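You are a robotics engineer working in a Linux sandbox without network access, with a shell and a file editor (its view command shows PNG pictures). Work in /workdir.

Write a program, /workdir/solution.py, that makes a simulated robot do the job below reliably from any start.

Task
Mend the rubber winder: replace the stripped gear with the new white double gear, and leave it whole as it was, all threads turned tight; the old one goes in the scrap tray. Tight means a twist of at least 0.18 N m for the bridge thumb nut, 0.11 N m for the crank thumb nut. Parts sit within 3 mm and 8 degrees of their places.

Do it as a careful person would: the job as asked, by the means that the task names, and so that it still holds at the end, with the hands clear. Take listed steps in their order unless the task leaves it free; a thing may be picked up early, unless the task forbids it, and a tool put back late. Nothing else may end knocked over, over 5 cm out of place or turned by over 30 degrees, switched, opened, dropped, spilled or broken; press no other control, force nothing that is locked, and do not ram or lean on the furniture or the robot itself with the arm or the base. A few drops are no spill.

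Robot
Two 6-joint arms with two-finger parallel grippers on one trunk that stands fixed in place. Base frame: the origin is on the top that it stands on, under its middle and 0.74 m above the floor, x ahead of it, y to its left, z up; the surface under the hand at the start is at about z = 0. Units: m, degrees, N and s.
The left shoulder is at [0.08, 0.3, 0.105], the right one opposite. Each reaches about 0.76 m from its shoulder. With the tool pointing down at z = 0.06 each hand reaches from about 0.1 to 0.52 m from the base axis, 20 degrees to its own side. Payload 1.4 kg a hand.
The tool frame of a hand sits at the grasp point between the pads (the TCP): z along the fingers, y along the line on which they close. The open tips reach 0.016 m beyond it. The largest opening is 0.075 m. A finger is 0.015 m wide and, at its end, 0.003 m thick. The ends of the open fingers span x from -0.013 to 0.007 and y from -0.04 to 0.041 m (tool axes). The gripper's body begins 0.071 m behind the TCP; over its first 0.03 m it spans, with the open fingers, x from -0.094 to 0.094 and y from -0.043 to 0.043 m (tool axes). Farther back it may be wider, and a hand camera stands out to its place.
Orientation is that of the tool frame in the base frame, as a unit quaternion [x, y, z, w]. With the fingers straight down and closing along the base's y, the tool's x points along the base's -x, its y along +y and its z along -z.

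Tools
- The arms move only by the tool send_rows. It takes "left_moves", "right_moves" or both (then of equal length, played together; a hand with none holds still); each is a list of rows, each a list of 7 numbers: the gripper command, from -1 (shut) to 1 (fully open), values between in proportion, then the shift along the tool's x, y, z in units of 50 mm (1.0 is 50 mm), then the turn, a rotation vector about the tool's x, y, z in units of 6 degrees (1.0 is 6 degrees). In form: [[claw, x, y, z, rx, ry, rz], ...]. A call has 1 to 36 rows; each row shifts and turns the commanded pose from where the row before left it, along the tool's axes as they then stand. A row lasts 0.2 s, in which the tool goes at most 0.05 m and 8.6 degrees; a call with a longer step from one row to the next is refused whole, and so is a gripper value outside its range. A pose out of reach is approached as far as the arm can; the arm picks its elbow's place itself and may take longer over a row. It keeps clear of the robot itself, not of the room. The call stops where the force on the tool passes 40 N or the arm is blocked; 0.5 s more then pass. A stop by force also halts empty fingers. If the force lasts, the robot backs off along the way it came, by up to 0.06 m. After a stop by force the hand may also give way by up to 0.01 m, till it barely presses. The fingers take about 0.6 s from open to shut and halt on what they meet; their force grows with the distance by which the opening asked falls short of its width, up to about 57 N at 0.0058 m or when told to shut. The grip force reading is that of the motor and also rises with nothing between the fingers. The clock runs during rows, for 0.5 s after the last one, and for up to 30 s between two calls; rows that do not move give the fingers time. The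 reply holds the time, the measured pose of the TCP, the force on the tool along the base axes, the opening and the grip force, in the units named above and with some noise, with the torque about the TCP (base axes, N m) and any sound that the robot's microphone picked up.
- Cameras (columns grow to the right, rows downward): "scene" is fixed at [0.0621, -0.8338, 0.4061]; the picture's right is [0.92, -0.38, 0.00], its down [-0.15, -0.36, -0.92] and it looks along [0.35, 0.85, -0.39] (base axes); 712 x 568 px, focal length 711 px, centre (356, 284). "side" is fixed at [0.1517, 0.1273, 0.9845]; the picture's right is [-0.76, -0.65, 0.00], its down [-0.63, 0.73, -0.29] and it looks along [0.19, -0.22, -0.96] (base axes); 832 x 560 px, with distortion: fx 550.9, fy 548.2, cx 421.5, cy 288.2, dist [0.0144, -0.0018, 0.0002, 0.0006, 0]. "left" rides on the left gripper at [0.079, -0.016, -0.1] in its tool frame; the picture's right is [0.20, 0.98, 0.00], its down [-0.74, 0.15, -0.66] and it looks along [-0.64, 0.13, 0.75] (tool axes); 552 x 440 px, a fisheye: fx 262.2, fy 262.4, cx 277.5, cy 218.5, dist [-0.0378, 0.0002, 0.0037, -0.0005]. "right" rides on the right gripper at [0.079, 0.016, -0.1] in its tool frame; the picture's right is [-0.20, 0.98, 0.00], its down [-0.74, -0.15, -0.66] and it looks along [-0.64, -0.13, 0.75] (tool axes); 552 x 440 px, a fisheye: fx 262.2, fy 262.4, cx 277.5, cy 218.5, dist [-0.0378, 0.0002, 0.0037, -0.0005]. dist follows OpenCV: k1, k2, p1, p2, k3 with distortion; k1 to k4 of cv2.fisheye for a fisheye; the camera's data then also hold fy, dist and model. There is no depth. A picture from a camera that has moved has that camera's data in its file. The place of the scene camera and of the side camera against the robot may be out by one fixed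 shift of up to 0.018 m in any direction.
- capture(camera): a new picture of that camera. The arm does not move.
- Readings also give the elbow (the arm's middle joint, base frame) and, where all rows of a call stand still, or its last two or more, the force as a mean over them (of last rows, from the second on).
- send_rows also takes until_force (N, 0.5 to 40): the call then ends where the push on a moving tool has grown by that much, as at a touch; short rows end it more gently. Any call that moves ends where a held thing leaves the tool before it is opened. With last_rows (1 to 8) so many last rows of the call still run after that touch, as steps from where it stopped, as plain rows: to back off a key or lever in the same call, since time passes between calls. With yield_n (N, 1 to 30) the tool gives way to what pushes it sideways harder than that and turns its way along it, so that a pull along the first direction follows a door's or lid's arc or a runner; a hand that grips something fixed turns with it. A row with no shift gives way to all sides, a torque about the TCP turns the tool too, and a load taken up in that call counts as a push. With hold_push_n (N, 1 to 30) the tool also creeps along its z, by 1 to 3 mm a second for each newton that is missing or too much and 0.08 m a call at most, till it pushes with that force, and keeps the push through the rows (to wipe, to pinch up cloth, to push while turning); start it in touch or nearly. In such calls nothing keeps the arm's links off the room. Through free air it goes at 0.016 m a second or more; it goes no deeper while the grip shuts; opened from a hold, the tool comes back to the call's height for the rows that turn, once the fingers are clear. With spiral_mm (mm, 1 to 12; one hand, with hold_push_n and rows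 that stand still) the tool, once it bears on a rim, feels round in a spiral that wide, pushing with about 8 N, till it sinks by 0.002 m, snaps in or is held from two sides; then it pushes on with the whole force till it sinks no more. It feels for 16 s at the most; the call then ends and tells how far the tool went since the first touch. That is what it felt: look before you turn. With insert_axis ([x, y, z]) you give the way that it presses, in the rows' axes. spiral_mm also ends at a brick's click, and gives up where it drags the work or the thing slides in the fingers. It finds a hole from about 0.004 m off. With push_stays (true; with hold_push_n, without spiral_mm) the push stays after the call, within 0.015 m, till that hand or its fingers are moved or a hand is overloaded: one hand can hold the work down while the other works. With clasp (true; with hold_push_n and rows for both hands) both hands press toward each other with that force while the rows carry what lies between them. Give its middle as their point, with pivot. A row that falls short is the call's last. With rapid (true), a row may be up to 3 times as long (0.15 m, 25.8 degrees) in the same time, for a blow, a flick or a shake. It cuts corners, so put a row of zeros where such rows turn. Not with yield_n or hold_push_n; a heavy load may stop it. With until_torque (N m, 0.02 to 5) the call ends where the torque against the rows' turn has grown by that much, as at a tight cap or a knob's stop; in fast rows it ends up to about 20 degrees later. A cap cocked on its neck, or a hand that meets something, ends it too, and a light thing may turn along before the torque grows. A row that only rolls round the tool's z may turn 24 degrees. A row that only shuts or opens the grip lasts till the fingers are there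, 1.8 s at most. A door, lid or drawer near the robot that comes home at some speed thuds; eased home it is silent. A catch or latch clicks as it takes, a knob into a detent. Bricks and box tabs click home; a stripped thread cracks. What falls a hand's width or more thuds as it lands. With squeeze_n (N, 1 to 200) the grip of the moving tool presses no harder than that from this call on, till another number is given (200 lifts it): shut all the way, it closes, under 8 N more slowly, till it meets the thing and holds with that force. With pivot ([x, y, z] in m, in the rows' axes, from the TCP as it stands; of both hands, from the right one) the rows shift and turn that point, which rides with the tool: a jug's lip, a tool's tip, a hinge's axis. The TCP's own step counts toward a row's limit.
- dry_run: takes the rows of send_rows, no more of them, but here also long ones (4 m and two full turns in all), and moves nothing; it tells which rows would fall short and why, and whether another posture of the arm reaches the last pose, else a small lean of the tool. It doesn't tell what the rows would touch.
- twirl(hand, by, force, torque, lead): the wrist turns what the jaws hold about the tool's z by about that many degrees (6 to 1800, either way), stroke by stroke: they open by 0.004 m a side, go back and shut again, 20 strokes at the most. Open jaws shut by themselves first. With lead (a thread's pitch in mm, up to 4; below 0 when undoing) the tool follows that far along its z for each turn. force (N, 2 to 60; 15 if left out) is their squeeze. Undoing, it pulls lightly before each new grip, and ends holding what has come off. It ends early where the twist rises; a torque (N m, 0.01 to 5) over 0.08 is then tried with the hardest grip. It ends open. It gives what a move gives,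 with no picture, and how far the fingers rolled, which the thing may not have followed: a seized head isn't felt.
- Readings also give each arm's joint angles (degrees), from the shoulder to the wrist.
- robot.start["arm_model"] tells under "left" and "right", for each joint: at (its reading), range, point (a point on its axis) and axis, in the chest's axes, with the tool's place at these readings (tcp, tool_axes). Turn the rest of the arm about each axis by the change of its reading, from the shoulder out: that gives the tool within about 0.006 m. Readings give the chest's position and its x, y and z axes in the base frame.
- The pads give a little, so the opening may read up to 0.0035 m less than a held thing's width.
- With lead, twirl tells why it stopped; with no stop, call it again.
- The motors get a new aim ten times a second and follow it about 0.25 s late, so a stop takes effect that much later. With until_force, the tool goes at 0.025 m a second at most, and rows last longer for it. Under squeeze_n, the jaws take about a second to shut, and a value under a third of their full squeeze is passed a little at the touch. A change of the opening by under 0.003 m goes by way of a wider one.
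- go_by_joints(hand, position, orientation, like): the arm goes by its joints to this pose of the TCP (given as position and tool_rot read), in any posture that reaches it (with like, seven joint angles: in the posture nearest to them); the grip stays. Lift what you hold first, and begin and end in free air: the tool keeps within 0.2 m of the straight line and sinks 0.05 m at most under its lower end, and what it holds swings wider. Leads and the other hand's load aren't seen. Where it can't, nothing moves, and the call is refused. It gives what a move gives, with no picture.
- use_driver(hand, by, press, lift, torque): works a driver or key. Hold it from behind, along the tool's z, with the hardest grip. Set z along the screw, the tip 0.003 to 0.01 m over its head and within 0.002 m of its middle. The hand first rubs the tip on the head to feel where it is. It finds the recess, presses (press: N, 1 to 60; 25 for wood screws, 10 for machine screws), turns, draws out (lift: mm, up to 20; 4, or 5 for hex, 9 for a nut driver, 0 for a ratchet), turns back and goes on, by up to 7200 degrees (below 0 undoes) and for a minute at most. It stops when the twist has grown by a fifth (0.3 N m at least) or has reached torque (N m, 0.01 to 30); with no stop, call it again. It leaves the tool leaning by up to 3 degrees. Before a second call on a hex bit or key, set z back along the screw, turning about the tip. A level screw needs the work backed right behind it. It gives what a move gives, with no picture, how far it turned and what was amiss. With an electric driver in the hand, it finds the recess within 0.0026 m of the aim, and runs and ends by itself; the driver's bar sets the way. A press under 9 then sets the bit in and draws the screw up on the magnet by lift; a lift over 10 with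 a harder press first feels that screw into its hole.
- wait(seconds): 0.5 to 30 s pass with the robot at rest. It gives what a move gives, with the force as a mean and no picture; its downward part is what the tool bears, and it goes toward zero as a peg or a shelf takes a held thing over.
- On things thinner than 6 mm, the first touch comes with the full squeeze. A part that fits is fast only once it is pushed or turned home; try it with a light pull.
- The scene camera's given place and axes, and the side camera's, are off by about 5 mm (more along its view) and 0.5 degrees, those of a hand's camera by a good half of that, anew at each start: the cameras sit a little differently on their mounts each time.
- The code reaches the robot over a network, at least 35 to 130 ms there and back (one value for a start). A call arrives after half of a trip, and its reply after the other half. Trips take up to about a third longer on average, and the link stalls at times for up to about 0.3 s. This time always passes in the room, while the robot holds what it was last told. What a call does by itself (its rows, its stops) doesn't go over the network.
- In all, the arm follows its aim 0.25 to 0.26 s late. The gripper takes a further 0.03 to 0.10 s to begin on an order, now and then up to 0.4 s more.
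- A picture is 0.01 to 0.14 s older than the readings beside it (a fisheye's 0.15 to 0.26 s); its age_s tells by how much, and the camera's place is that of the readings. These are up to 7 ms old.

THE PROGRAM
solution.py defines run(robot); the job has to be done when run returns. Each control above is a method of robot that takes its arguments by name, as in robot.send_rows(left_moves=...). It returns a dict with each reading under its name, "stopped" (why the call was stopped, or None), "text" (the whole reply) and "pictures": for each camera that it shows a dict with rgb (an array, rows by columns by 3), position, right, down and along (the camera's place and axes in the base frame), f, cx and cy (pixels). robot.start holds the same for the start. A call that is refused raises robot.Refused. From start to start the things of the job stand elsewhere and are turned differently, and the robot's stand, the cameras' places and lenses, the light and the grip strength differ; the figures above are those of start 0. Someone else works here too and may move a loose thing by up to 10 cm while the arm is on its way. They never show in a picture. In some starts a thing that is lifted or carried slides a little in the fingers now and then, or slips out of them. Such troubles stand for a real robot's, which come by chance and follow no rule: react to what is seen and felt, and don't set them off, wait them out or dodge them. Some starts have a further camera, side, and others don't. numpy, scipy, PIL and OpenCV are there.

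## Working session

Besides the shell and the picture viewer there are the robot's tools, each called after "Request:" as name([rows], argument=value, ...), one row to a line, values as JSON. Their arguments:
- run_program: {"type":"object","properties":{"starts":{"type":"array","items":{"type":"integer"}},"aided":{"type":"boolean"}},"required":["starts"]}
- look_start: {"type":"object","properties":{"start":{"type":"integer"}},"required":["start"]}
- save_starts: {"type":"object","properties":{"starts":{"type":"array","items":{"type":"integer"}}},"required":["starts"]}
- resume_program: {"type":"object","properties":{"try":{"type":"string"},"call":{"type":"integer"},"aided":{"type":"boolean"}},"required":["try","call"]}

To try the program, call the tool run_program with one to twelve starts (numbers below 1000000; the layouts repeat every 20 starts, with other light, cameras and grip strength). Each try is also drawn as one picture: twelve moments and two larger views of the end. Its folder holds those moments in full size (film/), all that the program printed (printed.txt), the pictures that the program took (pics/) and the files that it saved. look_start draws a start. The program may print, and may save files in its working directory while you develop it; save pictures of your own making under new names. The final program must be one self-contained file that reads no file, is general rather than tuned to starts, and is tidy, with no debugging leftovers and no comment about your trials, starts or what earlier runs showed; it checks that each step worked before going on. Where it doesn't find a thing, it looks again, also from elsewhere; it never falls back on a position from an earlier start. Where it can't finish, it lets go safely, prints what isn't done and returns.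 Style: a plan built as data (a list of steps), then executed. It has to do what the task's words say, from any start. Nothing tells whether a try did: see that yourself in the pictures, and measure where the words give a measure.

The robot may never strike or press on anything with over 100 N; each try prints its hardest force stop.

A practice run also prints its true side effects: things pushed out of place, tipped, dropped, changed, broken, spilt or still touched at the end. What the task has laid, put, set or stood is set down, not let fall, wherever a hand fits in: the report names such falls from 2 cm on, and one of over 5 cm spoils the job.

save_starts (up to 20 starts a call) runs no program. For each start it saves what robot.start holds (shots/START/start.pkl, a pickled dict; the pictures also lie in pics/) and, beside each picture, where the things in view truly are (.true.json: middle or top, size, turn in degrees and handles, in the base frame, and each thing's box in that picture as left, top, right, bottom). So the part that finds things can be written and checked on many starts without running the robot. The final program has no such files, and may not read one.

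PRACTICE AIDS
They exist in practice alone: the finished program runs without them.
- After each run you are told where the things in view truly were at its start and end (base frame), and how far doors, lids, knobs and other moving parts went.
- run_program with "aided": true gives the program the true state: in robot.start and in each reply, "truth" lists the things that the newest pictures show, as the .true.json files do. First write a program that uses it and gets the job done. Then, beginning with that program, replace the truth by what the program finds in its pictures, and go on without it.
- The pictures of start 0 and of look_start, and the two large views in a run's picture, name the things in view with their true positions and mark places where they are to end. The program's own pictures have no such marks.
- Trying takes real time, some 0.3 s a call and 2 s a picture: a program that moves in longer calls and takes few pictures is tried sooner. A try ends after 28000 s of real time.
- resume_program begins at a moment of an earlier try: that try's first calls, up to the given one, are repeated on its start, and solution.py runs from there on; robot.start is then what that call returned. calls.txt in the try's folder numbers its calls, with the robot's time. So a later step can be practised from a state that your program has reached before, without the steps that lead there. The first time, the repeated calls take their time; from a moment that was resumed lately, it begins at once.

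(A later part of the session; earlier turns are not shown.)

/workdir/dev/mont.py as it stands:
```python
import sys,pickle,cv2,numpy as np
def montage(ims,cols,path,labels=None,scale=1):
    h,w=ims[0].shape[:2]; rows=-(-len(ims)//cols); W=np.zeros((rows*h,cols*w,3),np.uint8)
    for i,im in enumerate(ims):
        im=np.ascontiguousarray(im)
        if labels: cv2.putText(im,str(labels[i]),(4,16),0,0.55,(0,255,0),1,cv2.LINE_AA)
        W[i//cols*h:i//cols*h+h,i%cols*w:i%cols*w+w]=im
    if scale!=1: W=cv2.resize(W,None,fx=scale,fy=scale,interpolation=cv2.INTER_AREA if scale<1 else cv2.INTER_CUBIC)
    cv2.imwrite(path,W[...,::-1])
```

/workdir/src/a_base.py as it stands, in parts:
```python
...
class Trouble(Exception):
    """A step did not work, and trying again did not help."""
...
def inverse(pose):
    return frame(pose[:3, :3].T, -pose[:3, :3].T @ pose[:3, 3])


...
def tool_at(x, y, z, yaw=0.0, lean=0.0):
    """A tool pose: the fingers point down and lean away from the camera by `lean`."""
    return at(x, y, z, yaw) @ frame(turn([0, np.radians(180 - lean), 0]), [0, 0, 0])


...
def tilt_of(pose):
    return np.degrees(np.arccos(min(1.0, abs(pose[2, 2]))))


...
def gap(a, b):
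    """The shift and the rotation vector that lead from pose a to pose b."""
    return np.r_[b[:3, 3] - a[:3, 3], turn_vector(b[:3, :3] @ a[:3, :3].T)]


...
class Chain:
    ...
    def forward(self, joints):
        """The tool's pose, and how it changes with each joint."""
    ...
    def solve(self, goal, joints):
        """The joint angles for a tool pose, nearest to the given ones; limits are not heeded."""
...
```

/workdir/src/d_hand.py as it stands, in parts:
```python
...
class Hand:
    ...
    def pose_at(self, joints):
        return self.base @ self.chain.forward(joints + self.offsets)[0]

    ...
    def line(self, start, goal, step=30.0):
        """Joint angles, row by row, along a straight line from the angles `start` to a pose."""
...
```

```bash
cd /workdir; cat src/a_base.py src/b_view.py
```

```text
import cv2
import numpy as np
from scipy import ndimage
from scipy.spatial.transform import Rotation

# Lengths are in millimetres. Places are given in the winder's frame: its origin lies on the table
# under the middle of the winder, z points up and y runs along the winder toward the scrap tray.
MAT_Z = 9.0
GRID_STEP = 20.0
GRID_ORIGIN = np.array([10.0, 0.0])
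UP = np.array([0.0, 0.0, 1.0])


class Trouble(Exception):
    """A step did not work, and trying again did not help."""


# ---------------------------------------------------------------- poses

def turn(vector):
    return Rotation.from_rotvec(vector).as_matrix()


def turn_vector(matrix):
    return Rotation.from_matrix(matrix).as_rotvec()


def frame(rotation, place):
    pose = np.eye(4)
    pose[:3, :3], pose[:3, 3] = rotation, place
    return pose


def inverse(pose):
    return frame(pose[:3, :3].T, -pose[:3, :3].T @ pose[:3, 3])


def apply(pose, points):
    return np.asarray(points, float) @ pose[:3, :3].T + pose[:3, 3]


def at(x, y, z, yaw=0.0):
    """An upright pose."""
    return frame(turn(UP * np.radians(yaw)), [x, y, z])


def raised(pose, height):
    return at(0, 0, height) @ pose


def nudge(step):
    """The pose for a shift and a rotation vector."""
    return frame(turn(step[3:]), step[:3])


def tool_at(x, y, z, yaw=0.0, lean=0.0):
    """A tool pose: the fingers point down and lean away from the camera by `lean`."""
    return at(x, y, z, yaw) @ frame(turn([0, np.radians(180 - lean), 0]), [0, 0, 0])


def yaw_of(pose):
    return np.degrees(np.arctan2(-pose[0, 1], pose[1, 1]))


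def tilt_of(pose):
    return np.degrees(np.arccos(min(1.0, abs(pose[2, 2]))))


def wrap(angle, period=360.0):
    return (angle + period / 2) % period - period / 2


def gap(a, b):
    """The shift and the rotation vector that lead from pose a to pose b."""
    return np.r_[b[:3, 3] - a[:3, 3], turn_vector(b[:3, :3] @ a[:3, :3].T)]


def moved(pose, step):
    return frame(turn(step[3:]) @ pose[:3, :3], pose[:3, 3] + step[:3])


class Chain:
    """The kinematics of one arm, in the robot's base frame."""
    JOINTS = [0, 1, 3, 4, 5, 6]

    def __init__(self, start, side):
        model = start["arm_model"][side]
        chest = np.array(start["chest position"]) * 1e3
        self.home = np.radians(model["at"])[self.JOINTS]
        self.low, self.high = np.radians(model["range"])[self.JOINTS].T
        self.points = np.array(model["point"])[self.JOINTS] * 1e3 + chest
        axes = np.array(model["axis"])[self.JOINTS]
        self.axes = axes / np.linalg.norm(axes, axis=1, keepdims=True)
        self.cross = np.array([np.cross(np.eye(3), axis) for axis in self.axes])
        self.tool = frame(Rotation.from_matrix(np.array(model["tool_axes"]).T).as_matrix(),
                          np.array(model["tcp"]) * 1e3 + chest)

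    def forward(self, joints):
        """The tool's pose, and how it changes with each joint."""
        rotation, place, axes, points = np.eye(3), np.zeros(3), [], []
        for axis, cross, point, angle in zip(self.axes, self.cross, self.points, joints - self.home):
            axes.append(rotation @ axis)
            points.append(rotation @ point + place)
            rotation = rotation @ (np.eye(3) + np.sin(angle) * cross + (1 - np.cos(angle)) * cross @ cross)
            place = points[-1] - rotation @ point
        pose = frame(rotation, place) @ self.tool
        return pose, np.vstack([np.cross(axes, pose[:3, 3] - points).T, np.transpose(axes)])

    def solve(self, goal, joints):
        """The joint angles for a tool pose, nearest to the given ones; limits are not heeded."""
        scale = np.array([1, 1, 1, 200, 200, 200.0])
        for _ in range(80):
            pose, slope = self.forward(joints)
            miss, slope = gap(pose, goal) * scale, slope * scale[:, None]
            if np.abs(miss).max() < 0.01:
                return joints
            step = np.linalg.solve(slope.T @ slope + np.eye(6), slope.T @ miss)
            joints = joints + step * min(1.0, 0.3 / np.abs(step).max())
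        raise Trouble("a place is out of reach")


# ---------------------------------------------------------------- pictures

class View:
    """One picture of a hand camera. `pose` is the camera's pose in the winder's frame."""

    def __init__(self, picture):
        self.rgb = picture["rgb"].astype(np.float32)
        self.focal = np.array([picture["f"], picture.get("fy", picture["f"])])
        self.centre = np.array([picture["cx"], picture["cy"]]) - 0.5
        self.bend = np.r_[np.array(picture["dist"])[::-1], 1.0]
        axes = np.array([picture["right"], picture["down"], picture["along"]]).T
        self.reported = frame(Rotation.from_matrix(axes).as_matrix(), np.array(picture["position"]) * 1e3)
        self.pose = self.reported
        tone = np.sqrt(self.rgb / 255 + 0.02)
        self.slopes = [ndimage.gaussian_filter(tone, (0.9, 0.9, 0), order=order) for order in ((0, 1, 0), (1, 0, 0))]

    def project(self, points, pose=None):
        pose = self.pose if pose is None else pose
        local = (np.asarray(points, float) - pose[:3, 3]) @ pose[:3, :3]
        radius = np.hypot(local[..., 0], local[..., 1]) + 1e-9
        angle = np.arctan2(radius, local[..., 2])
        bent = angle * np.polyval(self.bend, angle ** 2)
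        return local[..., :2] * (bent / radius)[..., None] * self.focal + self.centre

    def rays(self, pixels):
        """Directions in the camera's axes."""
        plane = (pixels - self.centre) / self.focal
        bent = np.linalg.norm(plane, axis=-1, keepdims=True) + 1e-9
        angle = bent
        for _ in range(6):
            angle = bent / np.polyval(self.bend, angle ** 2)
        return np.concatenate([plane * np.sin(angle) / bent, np.cos(angle)], -1)

    def inside(self, pixels):
        rows, columns = self.rgb.shape[:2]
        in_frame = (pixels > 3).all(-1) & (pixels < [columns - 4, rows - 4]).all(-1)
        return in_frame & (np.linalg.norm(pixels - self.centre, axis=-1) < 0.49 * columns)

    @staticmethod
    def sample(image, pixels):
        flat = pixels.reshape(-1, pixels.shape[-2], 2).astype(np.float32)
        return cv2.remap(image, flat, None, cv2.INTER_LINEAR).reshape(pixels.shape[:-1] + image.shape[2:])

    def colours(self, pixels):
        return self.sample(self.rgb, pixels)

    def normals(self, points, tangents, pose=None):
        """The pixels of edge points, and the directions across the edges there."""
        pixels = self.project(points, pose)
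        along = self.project(points + 0.1 * tangents, pose) - pixels
        along /= np.linalg.norm(along, axis=-1, keepdims=True) + 1e-12
        return pixels, np.stack([along[..., 1], -along[..., 0]], -1)

    def edge_strength(self, pixels, normals, sign=0):
        """How much the picture changes across the normals; with a sign, only to lighter or to darker."""
        dx, dy = (self.sample(slope, pixels) for slope in self.slopes)
        nx, ny = normals[..., :1].astype(np.float32), normals[..., 1:].astype(np.float32)
        across, along = dx * nx + dy * ny, np.linalg.norm(dx * ny - dy * nx, axis=-1)
        across = sign * across.sum(-1) / np.sqrt(3) if sign else np.linalg.norm(across, axis=-1)
        return np.maximum(across - 0.7 * along, 0)

    def nearest_edges(self, pixels, normals, reach, sign=0):
        """For each pixel, the way along its normal to the likeliest edge, and a weight from 0 to 1."""
        steps = np.arange(-reach - 0.5, reach + 0.51, 0.5)
        line = self.edge_strength(pixels[:, None] + steps[:, None] * normals[:, None], normals[:, None], sign)
        before, here, after = line[:, :-2], line[:, 1:-1], line[:, 2:]
        ways = steps[1:-1] + 0.25 * (before - after) / np.minimum(before - 2 * here + after, -1e-9)
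        weights = np.where((here >= before) & (here > after), here / (here + 0.02), 0)
        pick = np.arange(len(pixels)), (weights * np.exp(-0.5 * (steps[1:-1] / reach) ** 2)).argmax(1)
        return np.where(weights[pick] > 0, ways[pick], 0), weights[pick]

    def mat_lines(self):
        """Pixels on thin light lines over grey ground, with the lines' directions and weights."""
        tone = np.log(self.rgb.mean(2) + 10)
        dx, dy, dxx, dxy, dyy = (ndimage.gaussian_filter(tone, 1.0, order=order)
                                 for order in ((0, 1), (1, 0), (0, 2), (1, 1), (2, 0)))
        spread = np.hypot((dxx - dyy) / 2, dxy)
        across, along = (dxx + dyy) / 2 - spread, (dxx + dyy) / 2 + spread
        angle = 0.5 * np.arctan2(2 * dxy, dxx - dyy) + np.pi / 2
        normal = np.stack([np.cos(angle), np.sin(angle)], -1)
        offset = normal * (-(dx * normal[..., 0] + dy * normal[..., 1]) / np.minimum(across, -1e-6))[..., None]
        soft, soft_tone = cv2.GaussianBlur(self.rgb, (0, 0), 1.5), ndimage.gaussian_filter(tone, 1.5)
        grey = ndimage.maximum_filter(np.ptp(soft, axis=2) / (soft.max(2) + 5), 5) < 0.3
        even = ndimage.maximum_filter(soft_tone, 7) - ndimage.minimum_filter(soft_tone, 7) < 0.22
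        line = (np.abs(offset) < 0.55).all(-1) & (across < -0.005) & (np.abs(along) < -0.5 * across)
        found = ndimage.binary_erosion(np.ones_like(line), iterations=3) & line & grey & even & (soft.max(2) > 35)
        pixels = np.argwhere(found)[:, ::-1] + offset[found]
        return pixels, normal[found][:, ::-1] * [-1, 1], np.minimum(-across[found] / 0.03, 1)

    def fit_to_mat(self, guess, anchor):
        """The camera's pose from the mat's grid, or None. The grid repeats, so the square is chosen
        in which `anchor`, a point in the camera's axes, comes nearest to where `guess` has it."""
        pixels, tangents, weights = self.mat_lines()
        rotation, place = guess[:3, :3], guess[:3, 3].copy()
        rays = self.rays(pixels)
        planes = np.cross(rays, self.rays(pixels + tangents))
        planes /= np.linalg.norm(planes, axis=1, keepdims=True)
        weights = weights * (rays @ rotation[2] < -0.35)
        if np.count_nonzero(weights) < 200:
            return None
        for slack in np.radians([8, 8, 5, 4, 3, 3, 2, 2, 2]):
            turned = planes @ rotation.T
            runs = (np.abs(turned[:, 1]) < np.abs(turned[:, 0])).astype(int)
            miss = turned[np.arange(len(runs)), runs]
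            slope = np.cross(turned, np.eye(3)[runs])
            rotation = turn(-solve_weighted(slope, miss, weights / (1 + (miss / slack) ** 2) ** 2)) @ rotation
        keep = (weights > 0) & (np.abs(miss) < np.radians(12)) & (rays @ rotation[2] < -0.35)
        rays, weights, runs = rays[keep], weights[keep], runs[keep]
        fits = [self.settle_on_grid(rays, weights, runs, start, place) for start in (rotation, guess[:3, :3])]
        pose, share, count = max(fits, key=lambda fit: fit[1])
        if share < 0.55 or count < 40:
            return None
        off = apply(pose, anchor) - apply(guess, anchor)
        pose[:2, 3] -= np.round(off[:2] / GRID_STEP) * GRID_STEP
        return pose

    def settle_on_grid(self, rays, weights, runs, rotation, place):
        """Puts rays onto the grid's lines, which run along the axes `runs`. Gives the camera's pose,
        the share of the rays that fit, and their number in the poorer of the two directions."""
        each, cuts = np.arange(len(rays)), 1 - runs
        sight = rays @ rotation.T
        heights = np.maximum(place[2] - MAT_Z + np.arange(-30, 30.1, 0.5), 40)
        waves = np.exp(2j * np.pi / GRID_STEP * np.outer(heights, sight[each, cuts] / -sight[:, 2]))
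        sums = waves @ (np.eye(2)[cuts] * (weights * sight[:, 2] ** 4)[:, None])
        best = np.abs(sums).sum(1).argmax()
        place = np.r_[GRID_ORIGIN - np.angle(sums[best]) / (2 * np.pi) * GRID_STEP, heights[best] + MAT_Z]
        run_axis, cut_axis = np.eye(3)[runs], np.eye(3)[cuts]
        for slack in (4, 3, 2, 1.5, 1, 0.8, 0.6, 0.5, 0.5, 0.5):
            sight = rays @ rotation.T
            hits = place + sight * ((MAT_Z - place[2]) / sight[:, 2:])
            on_line = hits - cut_axis * wrap(hits[each, cuts] - GRID_ORIGIN[cuts], GRID_STEP)[:, None]
            plane = np.cross(run_axis, on_line - place)
            distance = np.linalg.norm(plane, axis=1)
            scale = self.focal[0] / distance
            miss = (plane * sight).sum(1) * scale
            slope = np.hstack([np.cross(run_axis, sight), np.cross(sight, plane)]) * scale[:, None]
            near = weights * (distance < 320)
            trust = near * np.minimum(1, (200 / distance) ** 2) / (1 + (miss / slack) ** 2) ** 2
            step = -solve_weighted(slope, miss, trust)
            place, rotation = place + step[:3], turn(step[3:]) @ rotation
        fitting = near * (np.abs(miss) < 0.7)
        count = min(np.count_nonzero(fitting[runs == axis]) for axis in (0, 1))
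        return frame(rotation, place), fitting.sum() / (near.sum() + 1e-9), count


def solve_weighted(slope, miss, weights):
    weighted = slope.T * weights
    return np.linalg.solve(weighted @ slope + 1e-6 * np.eye(slope.shape[1]), weighted @ miss)


def trace(corners, step=0.7):
    """Points along a chain of straight lines, and the lines' directions there."""
    points, tangents = [], []
    for a, b in zip(corners[:-1], corners[1:]):
        length = np.linalg.norm(b - a)
        count = max(1, round(length / step))
        points.append(a + np.outer((np.arange(count) + 0.5) / count, b - a))
        tangents.append(np.tile((b - a) / length, (count, 1)))
    return np.vstack(points), np.vstack(tangents)


# The outline of a finger as its camera sees it, in tool axes, with y counted from the finger's pad.
FINGER_OUTLINE = np.array([[6.0, 14.2, -27.9], [5.9, 7.6, -11.9], [6.0, 2.6, 15.3], [5.7, 0, 15.0],
                           [-5.1, 0, 14.4], [-19.1, 0.2, -0.4], [-31.6, 1.0, -15.5]])
TIP = 15.3


def fit_mount(view, mount, opening):
    """Corrects where the camera sits on the tool, from the open fingers' outlines against the mat."""
    finger = FINGER_OUTLINE + [0, opening / 2, 0]
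    points, tangents = (np.vstack(both) for both in zip(trace(finger), trace(finger[::-1] * [1, -1, 1])))
    steps = np.arange(-7, 7.1, 0.7)
    shifts = np.stack(np.meshgrid(steps, steps, steps[2:-2:2]), -1).reshape(-1, 3) @ mount[:3, :3].T
    normals = view.normals(points, tangents, mount)[1]
    strength = view.edge_strength(view.project(points[::2] - shifts[:, None], mount), normals[::2], -1)
    mount = at(*shifts[(strength / (strength + 0.02)).mean(1).argmax()]) @ mount
    for reach in (2.5, 2, 1.5, 1.5, 1.5):
        pixels, normals = view.normals(points, tangents, mount)
        miss, weights = view.nearest_edges(pixels, normals, reach, -1)
        slope = np.stack([((view.project(points - 0.1 * axis, mount) - pixels) * normals).sum(1) / 0.1
                          for axis in np.eye(3)], 1)
        weights = weights / (1 + (miss / (0.4 * reach)) ** 2)
        mount = at(*solve_weighted(slope, miss, weights)) @ mount
    return mount, weights.mean()
```

```bash
cd /workdir; cat src/d_hand.py src/e_job.py
```

```text
# ---------------------------------------------------------------- hands

class Hand:
    """One arm with its camera. The readings are some degrees off, so the hand learns from each
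    picture of the mat where it truly is; and its joints drag, so each is led ahead of its goal."""
    SWING, SHOULDER, ELBOW, PITCH, YAW, ROLL = range(6)
    RUN_UP = np.radians([1.2, 1.5, 1.5, 1.6, 1.6, 1.6])
    SLUGGISH = np.array([0, 0, 0, 0.45, 0.45, 0.45])

    def __init__(self, robot, side):
        self.robot, self.side = robot, side
        self.chain = Chain(robot.start, side)
        self.take(robot.start)
        self.aim = self.reported
        self.claw = 1.0
        self.mount = inverse(self.reported) @ View(robot.start["pictures"][side]).reported
        self.base = np.eye(4)
        self.offsets = np.zeros(6)
        self.fixes = []
        self.drag = np.radians([0.25, 0.95, 0.7, 0.55, 0.6, 0.6])
        self.sag = np.zeros(6)

    def take(self, reply):
        def reading(name):
            return np.array(reply[f"{self.side}_{name}"])

        self.reply = reply
        self.reported = frame(Rotation.from_quat(reading("tool_rot")).as_matrix(), reading("position") * 1e3)
        self.joints = self.chain.solve(self.reported, np.radians(reading("joint angles"))[Chain.JOINTS])
        self.opening = float(reading("opening")) * 1e3
        self.twist = float(reading("wrist_torque") @ self.reported[:3, 2])

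    def pose_at(self, joints):
        return self.base @ self.chain.forward(joints + self.offsets)[0]

    @property
    def pose(self):
        return self.pose_at(self.joints)

    def joints_for(self, goal, near):
        """The readings at which the tool is at `goal`, leaning outward if the wrist bends no farther."""
        goal = inverse(self.base) @ goal
        for _ in range(12):
            near = self.chain.solve(goal, near + self.offsets) - self.offsets
            excess = near[self.PITCH] - self.chain.high[self.PITCH] + np.radians(1.8)
            if excess < 1e-3:
                break
            axis = self.chain.forward(near + self.offsets)[1][3:, self.PITCH]
            goal = moved(goal, np.r_[0, 0, 0, -0.8 * excess * axis])
        margin = np.radians(1.0)
        if (near < self.chain.low + margin).any() or (near > self.chain.high - margin).any():
            raise Trouble("a place is out of reach")
        return near

    def line(self, start, goal, step=30.0):
        """Joint angles, row by row, along a straight line from the angles `start` to a pose."""
        first = self.pose_at(start)
        way = gap(first, goal)
        count = int(np.ceil(max(np.linalg.norm(way[:3]) / step, np.degrees(np.linalg.norm(way[3:])) / 7, 1)))
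        path = [start]
        for k in range(1, count + 1):
            path.append(self.joints_for(moved(first, way * k / count), path[-1]))
        return path[1:]

    def rows_to(self, aims, rapid=False):
        rows, longest = [], np.array([48, np.radians(8.4)]) * (3 if rapid else 1)
        for aim in aims:
            way = gap(self.aim, aim)
            count = max(1, int(np.ceil((np.linalg.norm(way.reshape(2, 3), axis=1) / longest).max())))
            for _ in range(count):
                step = np.r_[way[:3] @ self.aim[:3, :3] / 50, np.degrees(way[3:] @ self.aim[:3, :3]) / 6] / count
                rows.append([self.claw, *step])
                self.aim = moved(self.aim, way / count)
        return rows

    def rows_along(self, path, rapid=False):
        """Rows that follow joint angles, each joint led by its drag and the wrist by its sluggishness."""
        aims, trailing = [], self.joints
        self.sense = np.zeros(6)
        for joints, coming in zip(path, path[1:] + path[-1:]):
            joints = joints + self.SLUGGISH * (coming - joints)
            under_way = np.abs(joints - trailing) > np.radians(0.08)
            self.sense = np.where(under_way, np.sign(joints - trailing), self.sense)
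            trailing = np.where(under_way, joints, trailing)
            aims.append(self.chain.forward(joints + self.sag + self.sense * self.drag)[0])
        return self.rows_to(aims + aims[-1:], rapid)

    def jaw_rows(self, opening):
        self.claw = float(np.clip(opening / 37.5 - 1, -1, 1))
        return [[self.claw, 0, 0, 0, 0, 0, 0]]

    def send(self, rows, **options):
        rows = [[float(number) for number in row] for row in rows]
        for first in range(0, len(rows), 36):
            self.take(self.robot.send_rows(**{f"{self.side}_moves": rows[first:first + 36]}, **options))
            self.note("send")
            if self.reply["stopped"]:
                self.aim = self.reported
                raise Trouble(f"the {self.side} arm was stopped: {self.reply['stopped']}")

    def drive(self, path, learn=False):
        """Follows joint angles; in free air, what the joints fall short by is kept for the next time."""
        self.send(self.rows_along(path))
        self.note("drive", path=path, learn=learn, sense=self.sense, sag=self.sag.copy())
        if learn:
            short = np.clip(path[-1] - self.joints, -0.015, 0.015) * (self.sense != 0)
            self.sag = np.clip(self.sag + 0.35 * short, -0.025, 0.025)

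    def go(self, *goals, step=30.0):
        path = [self.joints]
        for goal in goals:
            path += self.line(path[-1], goal, step)
        self.drive(path[1:])

    def run_up(self, joints, which):
        """A short run that ends at `joints`: a joint that sticks cannot make a tiny step."""
        return [joints - self.RUN_UP * which * share for share in (1, 1, 0.7, 0.4, 0.17, 0)]

    def lifted(self, joints, height):
        """The joint angles with the shoulder alone turned to lift the tool by `height`."""
        rate = self.chain.forward(joints + self.offsets)[1][2, self.SHOULDER]
        return joints + np.eye(6)[self.SHOULDER] * height / rate

    def hover(self, goal, height, *via):
        """Goes by the poses `via` to where lowering the shoulder by `height` leads to `goal`."""
        path = [self.joints]
        for pose in via:
            path += self.line(path[-1], pose)
        last = self.run_up(self.lifted(self.joints_for(goal, path[-1]), height), 1)
        self.drive(path[1:] + self.line(path[-1], self.pose_at(last[0])) + last[1:], learn=True)

    def solve_partly(self, goal, point, joints, free):
        """Turns only the joints `free` to bring a point in tool axes to its place at `goal`: with the
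        shoulder alone to its height; with the wrist too, to the place itself and to the goal's heading."""
        wanted = [2] if len(free) == 1 else [0, 1, 2, 5]
        goal, joints = inverse(self.base) @ goal @ at(*point), joints.copy()
        for _ in range(4):
            pose, slope = self.chain.forward(joints + self.offsets)
            slope[:3] += np.cross(slope[3:].T, pose[:3, :3] @ point).T
            joints[free] += np.linalg.solve(slope[np.ix_(wanted, free)], gap(pose @ at(*point), goal)[wanted])
        return joints

    def line_up(self, goal, point, height, slack, heading_slack=1.5):
        """Brings the hand to where the shoulder alone lowers `point` (in tool axes) to its place at
        `goal`. True if it was there already, within `slack` each way and `heading_slack`."""
        for attempt in range(5):
            end = self.joints_for(goal, self.joints)
            off = np.abs(self.lifted(end, height) - self.joints) > np.radians([0.6, 0.7, 1.0, 99, 99, 99])
            end[:3] = np.where(off, end, self.joints)[:3]
            end = self.solve_partly(goal, point, end, [self.SHOULDER, self.PITCH, self.YAW, self.ROLL])
            if end[self.PITCH] > self.chain.high[self.PITCH] - np.radians(0.8):
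                end, off[:3] = self.joints_for(goal, self.joints), True
            end = self.lifted(end, height)
            allowed = [slack / 240, slack / 190, min(np.radians(heading_slack), slack / 60)]
            off[3:] = np.abs(end - self.joints)[3:] > allowed
            self.note("miss", miss=gap(self.pose_at(self.solve_partly(goal, point, self.joints, [1])) @ at(*point), goal @ at(*point)), off=off)
            if not off.any():
                return attempt == 0
            self.drive(self.run_up(np.where(off, end, self.joints), off), learn=True)
        return False

    def lower(self, goal, point, beyond=0.0):
        """Lowers the shoulder alone, so that friction keeps the other joints lined up."""
        end = self.solve_partly(raised(goal, -beyond), point, self.joints, [self.SHOULDER])
        count = int(np.clip(np.degrees(np.abs(end - self.joints).max()) / 0.5, 3, 10))
        self.drive([self.joints + (end - self.joints) * k / count for k in range(1, count + 1)], learn=not beyond)

    def grip(self, opening=None, squeeze=None):
        """Eases the arm where it stands and sets the jaws; with no opening, they shut."""
        rows = self.rows_along([self.joints])[:-1] + self.jaw_rows(opening or 0.0) * 2
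        self.send(rows, **({"squeeze_n": squeeze} if squeeze else {}))

    def swing_rows(self, place, start, end, speed=80.0):
        """Rows that turn the upright tool about its z, from one yaw to another, as it moves to `place`."""
        first, count = self.pose[:3, 3], int(np.ceil(abs(end - start) / (0.2 * speed))) + 1
        shares = np.arange(1, count + 1) / count
        path = [self.joints]
        for share in shares - np.sin(2 * np.pi * shares) / (4 * np.pi):
            goal = tool_at(*first + (place - first) * min(1.0, 3 * share), start + (end - start) * share)
            path.append(self.joints_for(goal, path[-1]))
        return self.rows_along(path[1:], rapid=True)

    def picture(self):
        view = View(self.robot.capture(camera=self.side)["pictures"][self.side])
        view.pose = self.pose @ self.mount
        return view

    def look(self):
        """Takes a picture and learns from the mat in it where the hand is."""
        view = self.picture()
        pose = view.fit_to_mat(view.pose, inverse(self.mount)[:3, 3])
        self.note("look", view=view, fit=pose)
        view.placed = pose is not None
        if view.placed:
            view.pose = pose
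            self.fixes.append((self.joints, pose))
            self.calibrate()
        return view

    def calibrate(self):
        """Fits the arm's base and joint offsets to all pictures, then the offsets to the newest."""
        tools = [(joints, pose @ inverse(self.mount)) for joints, pose in self.fixes[-60:]]
        scale = np.array([1, 1, 1, 200, 200, 200.0])
        for _ in range(2):
            slopes, misses = [], []
            for joints, tool in tools:
                pose, slope = self.chain.forward(joints + self.offsets)
                slopes.append(np.hstack([np.eye(6)[:, :3], slope]) * scale[:, None])
                misses.append(gap(pose, inverse(self.base) @ tool) * scale)
            slopes.append(np.eye(9)[3:] * 30)
            misses.append(-self.offsets * 30)
            step = np.linalg.lstsq(np.vstack(slopes), np.concatenate(misses), rcond=None)[0]
            self.base, self.offsets = self.base @ at(*step[:3]), self.offsets + step[3:]
        joints, tool = tools[-1]
        self.offsets = self.chain.solve(inverse(self.base) @ tool, joints + self.offsets) - joints

    def note(self, *args, **data):
        pass


# ---------------------------------------------------------------- the job

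def reddish(rgb):
    red, green, blue = np.moveaxis(rgb, -1, 0)
    return (red > 1.7 * green) & (red > 1.5 * blue) & (green < 1.45 * blue + 8) & (red > 45)


def find_winder(view):
    """The grid square, as a shift, in which the red bridge and deck cover most red pixels."""
    pixels = np.argwhere(reddish(view.rgb)[::2, ::2])[:, ::-1] * 2.0
    sight = view.rays(pixels) @ view.pose[:3, :3].T
    sight = sight[sight[:, 2] < -0.4]
    shifts = np.stack(np.meshgrid(np.arange(-8, 9), np.arange(-12, 13)), -1).reshape(-1, 2) * GRID_STEP
    covered = np.zeros((len(shifts), len(sight)), bool)
    for z, half_width in ((88.5, 18), (83.5, 18), (53, 31), (48, 31)):
        hits = view.pose[:2, 3] + sight[:, :2] * (z - view.pose[2, 3]) / sight[:, 2:]
        covered |= (np.abs(hits - shifts[:, None] - [0, -1]) < [half_width + 1, 91]).all(-1)
    counts = covered.sum(1)
    best = counts.argmax()
    print(np.sort(counts)[-4:], len(sight))
    return shifts[best] if counts[best] > max(300, 0.6 * len(sight)) else None


class Job:
    def __init__(self, robot):
        self.right, self.left = Hand(robot, "right"), Hand(robot, "left")

    def survey(self):
        hand = self.right
        x, y = hand.pose[:2, 3]
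        hand.go(tool_at(x, y, 190))
        for place in ((255, -200), (230, -120), (250, -280), (300, -200)):
            hand.go(tool_at(*place, 190, 0, 8))
            view = hand.picture()
            pose = view.fit_to_mat(at(-330, 170, 0) @ view.pose, inverse(hand.mount)[:3, 3])
            if pose is not None:
                view.pose = pose
                shift = find_winder(view)
                if shift is not None:
                    break
        else:
            raise Trouble("the winder is not to be seen")
        pose = at(*-shift, 0) @ pose
        hand.base = at(*(pose @ inverse(hand.mount) - hand.pose)[:2, 3], 0)
        hand.fixes.append((hand.joints, pose))
        hand.calibrate()
        hand.go(tool_at(-60, -150, 185, 0, 8))
        hand.look()
        mounts = []
        for place in ((-60, -200, 110), (20, -250, 90), (60, -170, 90)):
            hand.go(tool_at(*place))
            mounts.append(fit_mount(hand.look(), hand.mount, hand.opening))
            print((mounts[-1][0] - hand.mount)[:3, 3], mounts[-1][1])
        hand.mount = frame(hand.mount[:3, :3], np.median([mount[:3, 3] for mount, _ in mounts], 0))
        hand.calibrate()
```

```bash
cd /workdir; cat dev/harness.py dev/explore.py solution.py dev/show.py dev/lg.py
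```

```text
"""practice harness: counts calls, logs, pickles the job between steps"""
import pickle,os,sys,glob,types,numpy as np,time,traceback
np.set_printoptions(precision=2,suppress=True,linewidth=200)
def load_core():
    m=types.ModuleType('core'); sys.modules['core']=m
    src=''.join(open(f).read() for f in sorted(glob.glob('/workdir/src/[a-z]_*.py')))
    open('core_used.py','w').write(src) if 'runs' in os.getcwd() else None
    exec(compile(src,'core_used.py','exec'),m.__dict__); return m
core=load_core()
class Proxy:
    def __init__(s,robot,n=0): s._r=robot; s.n=n; s.start=robot.start; s.Refused=robot.Refused; s.t=0; s.truth=None; s.npic=0
    def __getattr__(s,k):
        if k.startswith('_'): raise AttributeError(k)
        f=getattr(s._r,k)
        def g(**kw):
            s.n+=1; r=f(**kw); s.t=r.get('t',s.t)
            if 'truth' in r: s.truth=r['truth']
            if k=='capture': s.pic=list(r['pictures'].values())[0]
            return r
        return g
    def __getstate__(s): return dict(n=s.n,t=s.t)
LOG=[]
def note(self,kind,**d):
    d.update(kind=kind,side=self.side,n=self.robot.n,t=self.robot.t,joints=self.joints,pose=self.pose,aim=self.aim,opening=self.opening,mount=self.mount,base=self.base,offsets=self.offsets,drag=self.drag.copy(),step=STEP[0],claw=self.claw)
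    r=self.reply; d['F']=r.get(self.side+'_wrist_force'); d['Tq']=r.get(self.side+'_wrist_torque'); d['gf']=r.get(self.side+'_grip_force'); d['reported']=self.reported
    if 'view' in d:
        d.pop('view'); d['pic']={k:v for k,v in self.robot.pic.items() if k!='rgb'}; d['truth']=self.robot.truth
        d['held']=getattr(self,'held',None)
    LOG.append(d)
STEP=['']
core.Hand.note=note
def save(job,name):
    for h in (job.right,job.left): h.reply={k:v for k,v in h.reply.items() if k!='pictures'}
    pickle.dump(job,open('state_%d.pkl'%job.right.robot.n,'wb')); pickle.dump(LOG,open('log.pkl','wb'))
    print('== %s: call %d t %.0f'%(name,job.right.robot.n,job.right.robot.t)); STEP[0]=name
def begin(robot):
    return core.Job(Proxy(robot))
def resume(robot,folder,n):
    job=pickle.load(open('/workdir/runs/%s/state_%d.pkl'%(folder,n),'rb')); p=Proxy(robot,n)
    job.right.robot=job.left.robot=p; job.robot=p
    return job
def err(h,G):
    return core.gap(G,h.pose)*[1,1,1,57.3,57.3,57.3]
from harness import *
from core import *
def tr(h,name):
    return [((np.array(t['centre'])*1e3+h.w0).round().tolist(),t['yaw'],t['tilt']) for t in h.robot.truth or [] if t['name']==name]
def origin(job,robot):
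    c=[t['centre'] for t in robot.start['truth'] if t['name']=='winder frame'][0]
    job.right.w0=job.left.w0=-np.array([c[0],c[1],0])*1e3
def tips(x,y,z,yaw=0,lean=0): return tool_at(x,y,z,yaw,lean)@at(0,0,-TIP)
def with_z(G,z): return raised(G,z-G[2,3])
PT=np.array([0,0,TIP])
def aim(h,G,height,slack,point=PT,hs=1.5):
    out=[]
    for i in range(4):
        h.look(); n=len(LOG); ok=h.line_up(G,point,height,slack,hs)
        out.append('/'.join('%.1f'%np.linalg.norm(e['miss'][:2]) for e in LOG[n:] if e['kind']=='miss'))
        if ok: break
    print('  aim',*out)
def travel(h,G,height,z=170):
    h.hover(G,height,with_z(h.pose,max(z,h.pose[2,3])),with_z(G,z))
def reach(h,G,w,height,z=170):
    h.claw=w/37.5-1; travel(h,G,height,z); aim(h,G,height,1.0); h.lower(G,PT); print(' reach',err(h,G))
def lift(h,up,name):
    p=h.pose; h.drive(h.line(h.joints,raised(p,up),5)); h.look(); print(' lifted',err(h,raised(p,up)),tr(h,name),round(h.opening,1))
def pick(h,P,g,w,width,height,up,name,z=170):
    reach(h,P@g,w,height,z); h.look(); h.grip(width-6); g=inverse(P)@h.pose; h.look(); print(' gripped',round(h.opening,1),h.reply[h.side+'_grip_force'],tr(h,name)); lift(h,up,name); return g
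def put(h,G,w,name,z=170,up=25):
    travel(h,G,14,z); aim(h,G,14,3); print(' over',tr(h,name)); h.lower(G,PT,3); print(' put',err(h,G),h.reply['right_wrist_force']); h.grip(w); h.look(); h.drive(h.line(h.joints,raised(G,up),5)); h.look(); print(' left',tr(h,name))
def insert(h,part,g,entry,seat,name,z=170,hs=1.5):
    """part: pose of the part at z=0; g tool in part; entry, seat: heights of its bottom"""
    point=inverse(g)[:3,3]; G=raised(part,entry)@g
    travel(h,G,9,z)
    for k in range(3):
        aim(h,G,9,0.55,point,hs); print(' over',tr(h,name))
        h.lower(G,point,6); e=gap(G@at(*point),h.pose@at(*point)); h.look(); print(' probe',e*[1,1,1,57,57,57],h.reply['right_wrist_force'],tr(h,name))
        if e[2]<-3.5: break
        h.hover(G,9,raised(h.pose,8))
    else: raise Trouble('no entry')
    S=raised(part,seat)@g; h.drive(h.line(h.joints,raised(S,-3),4)); h.look(); print(' seated',err(h,S),h.reply['right_wrist_force'],tr(h,name))
def strokes(h,x,y,z,width,a,b,n,name,rise=0,force=2.5):
    for i in range(n):
        P=np.array([x,y,z+TIP+rise]); t=h.robot.t
        h.send(h.jaw_rows(width+11)+h.swing_rows(P,wrap(yaw_of(h.pose)),a),rapid=True)
        e0=err(h,tool_at(*P,a))
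        if i%3==0: h.look()
        e1=err(h,tool_at(*P,a))
        rise+=(b-a)/360; P=np.array([x,y,z+TIP+rise])
        h.send(h.jaw_rows(width-(5 if rise<0.7 and b>a else force))+h.swing_rows(P,a,b),rapid=True)
        if i%3==0: print(' s',i,'%.1f %.1fs'%(rise,h.robot.t-t),e0[:3],e1[:5],'->',err(h,tool_at(*P,b)),'tw %.2f op %.1f'%(h.twist,h.opening),h.reply['right_grip_force'],tr(h,name) if i%3==0 else '')
    return rise
def unscrew(h,x,y,z,width,lo,hi,name,turns):
    reach(h,tips(x,y,z,lo),width+12,14)
    rise=strokes(h,x,y,z,width,lo,hi,int(turns*360/(hi-lo)),name)
    for k in range(6):
        h.grip(width-4); p=h.pose; h.drive(h.line(h.joints,raised(p,8),4)); up=h.pose[2,3]-p[2,3]; print('  pull',round(rise,1),gap(p,h.pose)*[1,1,1,57,57,57],h.reply['right_wrist_force'])
        if up>4: break
        h.grip(width-4); rise=strokes(h,x,y,z,width,lo,hi,1,name,rise)
    h.grip(width-5); lift(h,16,name)
import sys; sys.path.insert(0,'/workdir/dev')
from explore import *
def run(robot):
    job=resume(robot,'011_start0',109); h=job.right
    unscrew(h,0,76,94,26,-70,135,'bridge thumb nut',4); put(h,tips(70,-200,14),38,'bridge thumb nut'); save(job,'nut 1')
    unscrew(h,0,-78,94,26,-95,45,'bridge thumb nut',4); put(h,tips(70,-250,14),38,'bridge thumb nut'); save(job,'nut 2')
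    g=pick(h,at(0,-1,83.5),tips(0,0,0.8,90),48,36,14,28,'gear bridge'); lift(h,32,'gear bridge')
    put(h,at(-20,-350,9,-90)@g,48,'gear bridge'); save(job,'bridge parked')
    for G in (tool_at(-30,-10,170,0,10),tool_at(-70,-10,150,0,20),tool_at(-75,-10,120,0,30),tool_at(-30,-10,170,0,10),tool_at(0,-10,160,90,0),tool_at(20,0,160,45,0)):
        h.go(with_z(h.pose,170),with_z(G,170),G); h.look()
    save(job,'looked')
    g=pick(h,at(0,10,73),tips(0,0,2,70),24,13,14,32,'spacer'); print([t['name'] for t in h.robot.truth])
    put(h,at(70,-300,9,-70)@g,26,'spacer'); save(job,'spacer parked')
    g=pick(h,at(0,-30,53),tips(0,0,20,20,12),28,16,22,92,'drive gear')
    put(h,at(-95,50,9,0)@g,28,'drive gear',z=185,up=50); save(job,'drive gear parked')
    for G in (tool_at(-30,10,170,0,10),tool_at(0,10,160,90,0)):
        h.go(with_z(h.pose,170),with_z(G,170),G); h.look()
    g=pick(h,at(0,10,53),tips(0,0,10,90),35,23,14,52,'stripped gear')
    put(h,at(70,130,9,-60)@g,35,'stripped gear',z=175); save(job,'old gear parked')
    for G in (tool_at(-30,10,170,0,10),tool_at(-70,10,150,0,20),tool_at(-75,10,120,0,30),tool_at(-30,10,170,0,10),tool_at(0,20,160,90,0)):
        h.go(with_z(h.pose,170),with_z(G,170),G); h.look()
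    save(job,'empty')
import sys,glob
from mont import *
# show.py run first last [x0 x1 y0 y1 scale cols]
run=sys.argv[1]; f=sorted(glob.glob(f'/workdir/runs/{run}*/pics/*_right.png')+glob.glob(f'/workdir/runs/{run}*/pics/*_left.png'))
f=[x for x in f if '/000_' not in x]
sel=eval('np.arange(len(f))[%s]'%sys.argv[2])
x0,x1,y0,y1,sc,cols=[float(a) for a in sys.argv[3:9]] if len(sys.argv)>3 else (130,430,130,380,1.8,3)
montage([cv2.imread(f[i])[::-1,::-1,::-1][int(y0):int(y1),int(x0):int(x1)] for i in sel],int(cols),'/workdir/pics/m1.png',[f'{i}:'+f[i].split('/')[-1][:3] for i in sel],sc)
import sys
from harness import *
from core import *
L=pickle.load(open(glob.glob('/workdir/runs/%s*/log.pkl'%sys.argv[1])[0],'rb')); a,b=int(sys.argv[2]),int(sys.argv[3])
s=pickle.load(open('/workdir/shots/0/start.pkl','rb')); ch={k:Chain(s,k) for k in('left','right')}
last=None
for e in L:
    if not a<=e['n']<=b: continue
    if e['kind']=='look':
        print(e['n'],'look',e['pose'][:3,3],'corr',None if e['fit'] is None else gap(e['pose'],e['fit']@inverse(e['mount']))*[1,1,1,57.3,57.3,57.3])
    elif e['kind']=='send':
        lag=np.degrees(ch[e['side']].solve(e['aim'],e['joints'])-e['joints'])
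        print(e['n'],'  q',np.degrees(e['joints']),'lag',lag,'F',e['F'],'T',e['Tq'],round(e['opening'],1))
    elif e['kind']=='drive': print('      short',np.degrees(e['path'][-1]-e['joints']),'sense',e['sense'].astype(int),'sag',np.degrees(e['sag']))
    elif e['kind']=='miss': print('      miss',e['miss'][:2])
```

View /workdir/start0/pics/000_scene.png

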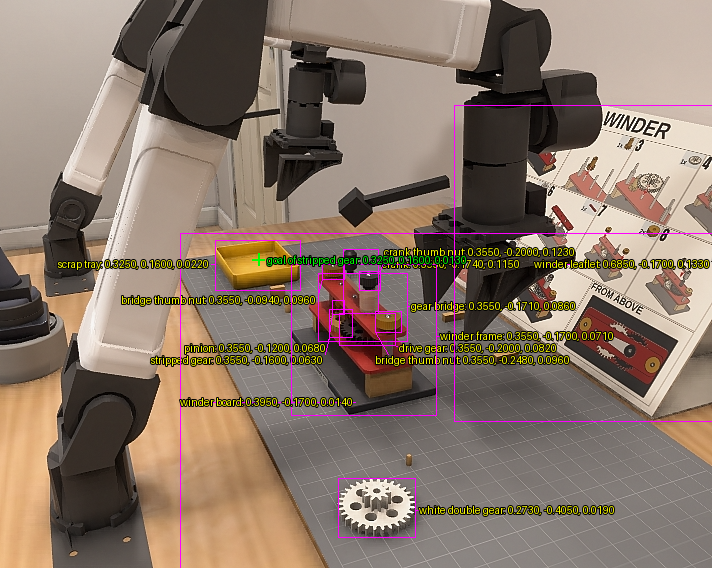

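```bash
cd /workdir; cat shots/0/pics/*side*.true.json | head -120; ls shots/0/pics runs/013_start0 | head -60; cat dev/mont.py
```

```text
{"time_s": 0.0, "things": [{"name": "pinion", "centre": [0.355, -0.12, 0.068], "size": [0.023, 0.023, 0.03], "yaw": -90.0, "tilt": 0, "foot_top_z": [0.053, 0.083]}, {"name": "white double gear", "centre": [0.273, -0.405, 0.019], "size": [0.063, 0.063, 0.02], "yaw": 171.0, "tilt": 0, "foot_top_z": [0.009, 0.029], "box": [544, 183, 578, 214]}, {"name": "drive gear", "centre": [0.355, -0.2, 0.082], "size": [0.063, 0.063, 0.058], "yaw": -90.0, "tilt": 0, "foot_top_z": [0.053, 0.111], "box": [445, 221, 480, 255]}, {"name": "gear bridge", "centre": [0.355, -0.171, 0.086], "size": [0.18, 0.036, 0.005], "yaw": -90.0, "tilt": 0, "foot_top_z": [0.084, 0.089], "box": [412, 204, 491, 287]}, {"name": "crank", "centre": [0.355, -0.174, 0.115], "size": [0.07, 0.02, 0.051], "yaw": -90.0, "tilt": 2, "foot_top_z": [0.088, 0.142], "box": [440, 226, 469, 254]}, {"name": "bridge thumb nut", "centre": [0.355, -0.094, 0.096], "size": [0.026, 0.026, 0.014], "yaw": -90.0, "tilt": 0, "foot_top_z": [0.089, 0.103], "box": [416, 266, 431, 282]}, {"name": "bridge thumb nut", "centre": [0.355, -0.248, 0.096], "size": [0.026, 0.026, 0.014], "yaw": -90.0, "tilt": 0, "foot_top_z": [0.089, 0.103], "box": [474, 204, 488, 219]}, {"name": "crank thumb nut", "centre": [0.355, -0.2, 0.123], "size": [0.022, 0.022, 0.014], "yaw": -90.0, "tilt": 0, "foot_top_z": [0.116, 0.13], "box": [458, 218, 471, 232]}, {"name": "stripped gear", "centre": [0.355, -0.16, 0.063], "size": [0.063, 0.063, 0.02], "yaw": -90.0, "tilt": 0, "foot_top_z": [0.053, 0.073], "box": [430, 241, 465, 272]}, {"name": "scrap tray", "top": [0.325, 0.16, 0.013], "size": [0.12, 0.09], "yaw": -90.0}, {"name": "winder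 frame", "centre": [0.355, -0.17, 0.071], "size": [0.19, 0.1, 0.123], "yaw": -90.0, "tilt": 0, "foot_top_z": [0.009, 0.132], "box": [397, 208, 502, 313]}, {"name": "winder board", "centre": [0.395, -0.17, 0.014], "size": [0.86, 0.36, 0.027], "yaw": -90.0, "tilt": 0, "foot_top_z": [0.0, 0.027], "box": [200, 99, 601, 496]}, {"name": "scrap tray", "centre": [0.325, 0.16, 0.022], "size": [0.13, 0.1, 0.025], "yaw": -90.0, "tilt": 0, "foot_top_z": [0.009, 0.034], "box": [293, 359, 385, 453]}, {"name": "winder leaflet", "centre": [0.685, -0.17, 0.133], "size": [0.42, 0.193, 0.265], "yaw": -90.0, "tilt": 0, "foot_top_z": [0.0, 0.265], "box": [167, -3, 428, 264]}, {"name": "ring weight", "centre": [0.335, -0.71, 0.01], "size": [0.032, 0.032, 0.02], "yaw": -90.0, "tilt": 0, "foot_top_z": [0.0, 0.02], "box": [615, 71, 635, 90]}, {"name": "ring weight", "centre": [0.27, -0.71, 0.01], "size": [0.032, 0.032, 0.02], "yaw": -90.0, "tilt": 0, "foot_top_z": [0.0, 0.02], "box": [642, 89, 661, 106]}]}runs/013_start0:
calls.txt
core_used.py
film
film.png
log.pkl
pics
printed.txt
solution.py
state_170.pkl

shots/0/pics:
000_left.json
000_left.png
000_left.true.json
000_right.json
000_right.png
000_right.true.json
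000_scene.json
000_scene.png
000_scene.true.json
000_side.json
000_side.png
000_side.true.json
import sys,pickle,cv2,numpy as np
def montage(ims,cols,path,labels=None,scale=1):
    h,w=ims[0].shape[:2]; rows=-(-len(ims)//cols); W=np.zeros((rows*h,cols*w,3),np.uint8)
    for i,im in enumerate(ims):
        im=np.ascontiguousarray(im)
        if labels: cv2.putText(im,str(labels[i]),(4,16),0,0.55,(0,255,0),1,cv2.LINE_AA)
        W[i//cols*h:i//cols*h+h,i%cols*w:i%cols*w+w]=im
    if scale!=1: W=cv2.resize(W,None,fx=scale,fy=scale,interpolation=cv2.INTER_AREA if scale<1 else cv2.INTER_CUBIC)
    cv2.imwrite(path,W[...,::-1])
```

```bash
cd /workdir; python - <<'E'
import re
p='src/a_base.py'; s=open(p).read()
i=s.index('    def solve(self, goal, joints):')
s=s[:i]+'''    def solve(self, goal, joints, pitch_limit=np.inf):
        """The joint angles for a tool pose, nearest to the given ones. Where the wrist would bend
        beyond `pitch_limit`, the tool leans instead; other limits are not heeded."""
        scale = np.array([1, 1, 1, 200, 200, 200.0])
        for _ in range(80):
            pose, slope = self.forward(joints)
            miss, slope = gap(pose, goal) * scale, slope * scale[:, None]
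            step = np.linalg.solve(slope.T @ slope + np.eye(6), slope.T @ miss)
            room = pitch_limit - joints[PITCH]
            if step[PITCH] > room:
                miss = miss - slope[:, PITCH] * room
                slope[:3, PITCH] = 0
                step = np.linalg.solve(slope.T @ slope + np.eye(6), slope.T @ miss)
                step[PITCH] = room
            if np.abs(step).max() < 2e-5:
                return joints
            joints = joints + step * min(1.0, 0.3 / np.abs(step).max())
        raise Trouble("a place is out of reach")


'''
s=s.replace('UP = np.array([0.0, 0.0, 1.0])\n','UP = np.array([0.0, 0.0, 1.0])\nSWING, SHOULDER, ELBOW, PITCH, YAW, ROLL = range(6)\n')
open(p,'w').write(s)
p='src/d_hand.py'; s=open(p).read()
s=s.replace('    SWING, SHOULDER, ELBOW, PITCH, YAW, ROLL = range(6)\n','')
s=re.sub(r'self\.(SWING|SHOULDER|ELBOW|PITCH|YAW|ROLL)\b',r'\1',s)
i=s.index('        goal = inverse(self.base) @ goal\n        for _ in range(12)'); j=s.index('        margin = np.radians(1.0)')
s=s[:i]+'''        limit = self.chain.high[PITCH] - np.radians(1.8) + self.offsets[PITCH]
        near = self.chain.solve(inverse(self.base) @ goal, near + self.offsets, limit) - self.offsets
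'''+s[j:]
open(p,'w').write(s)
E
cd dev; cat > t14.py <<'E'
from explore import *
job=pickle.load(open('/workdir/runs/013_start0/state_170.pkl','rb')); h=job.right
print(np.degrees(h.chain.low),np.degrees(h.chain.high),np.degrees(h.offsets),h.base[:3,3])
for P in [(70,-250,170),(100,-350,170),(-30,330,100),(-30,330,50),(-30,290,50),(70,130,175),(-95,50,185),(0,-30,185),(-130,-100,150),(-130,-100,30)]:
    try:
        az=np.degrees(np.arctan2(P[1]+130,P[0]+295))
        q=h.line(h.joints,tool_at(*P,az))[-1]; G=h.pose_at(q); print(P,np.degrees(q),G[:3,3],round(tilt_of(G),1))
    except Trouble as e: print(P,e)
E
python t14.py
```

```text
[-148.  -88.    2.  -88.    2. -118.] [173. 118. 175.  88. 178. 118.] [-0.18  0.16 -0.08 -3.34 -0.62  0.24] [-368.71  169.13    2.04]
(70, -250, 170) [-17.34  29.91  55.62  86.2   90.62   0.44] [  70. -250.  170.] 11.5
(100, -350, 170) [-28.08  42.52  35.3   86.2   90.62   0.61] [ 100. -350.  170.] 19.3
(-30, 330, 100) a place is out of reach
(-30, 330, 50) a place is out of reach
(-30, 290, 50) [56.79 65.47 20.17 86.2  90.63 -1.38] [-30. 290.  50.] 11.4
(70, 130, 175) [34.84 41.25 36.32 86.2  90.62 -1.04] [ 70. 130. 175.] 19.5
(-95, 50, 185) [40.7   6.21 83.87 86.2  90.63 -1.72] [-95.  50. 185.] 7.0
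(0, -30, 185) [18.38 14.84 73.44 86.2  90.62 -0.77] [ -0. -30. 185.] 8.8
(-130, -100, 150) [ 10.12 -10.16 108.57  84.85  90.62  -0.61] [-130. -100.  150.] 0.0
(-130, -100, 30) [ 10.12  -5.92 132.83  56.36  90.62  -0.61] [-130. -100.   30.] 0.0
```

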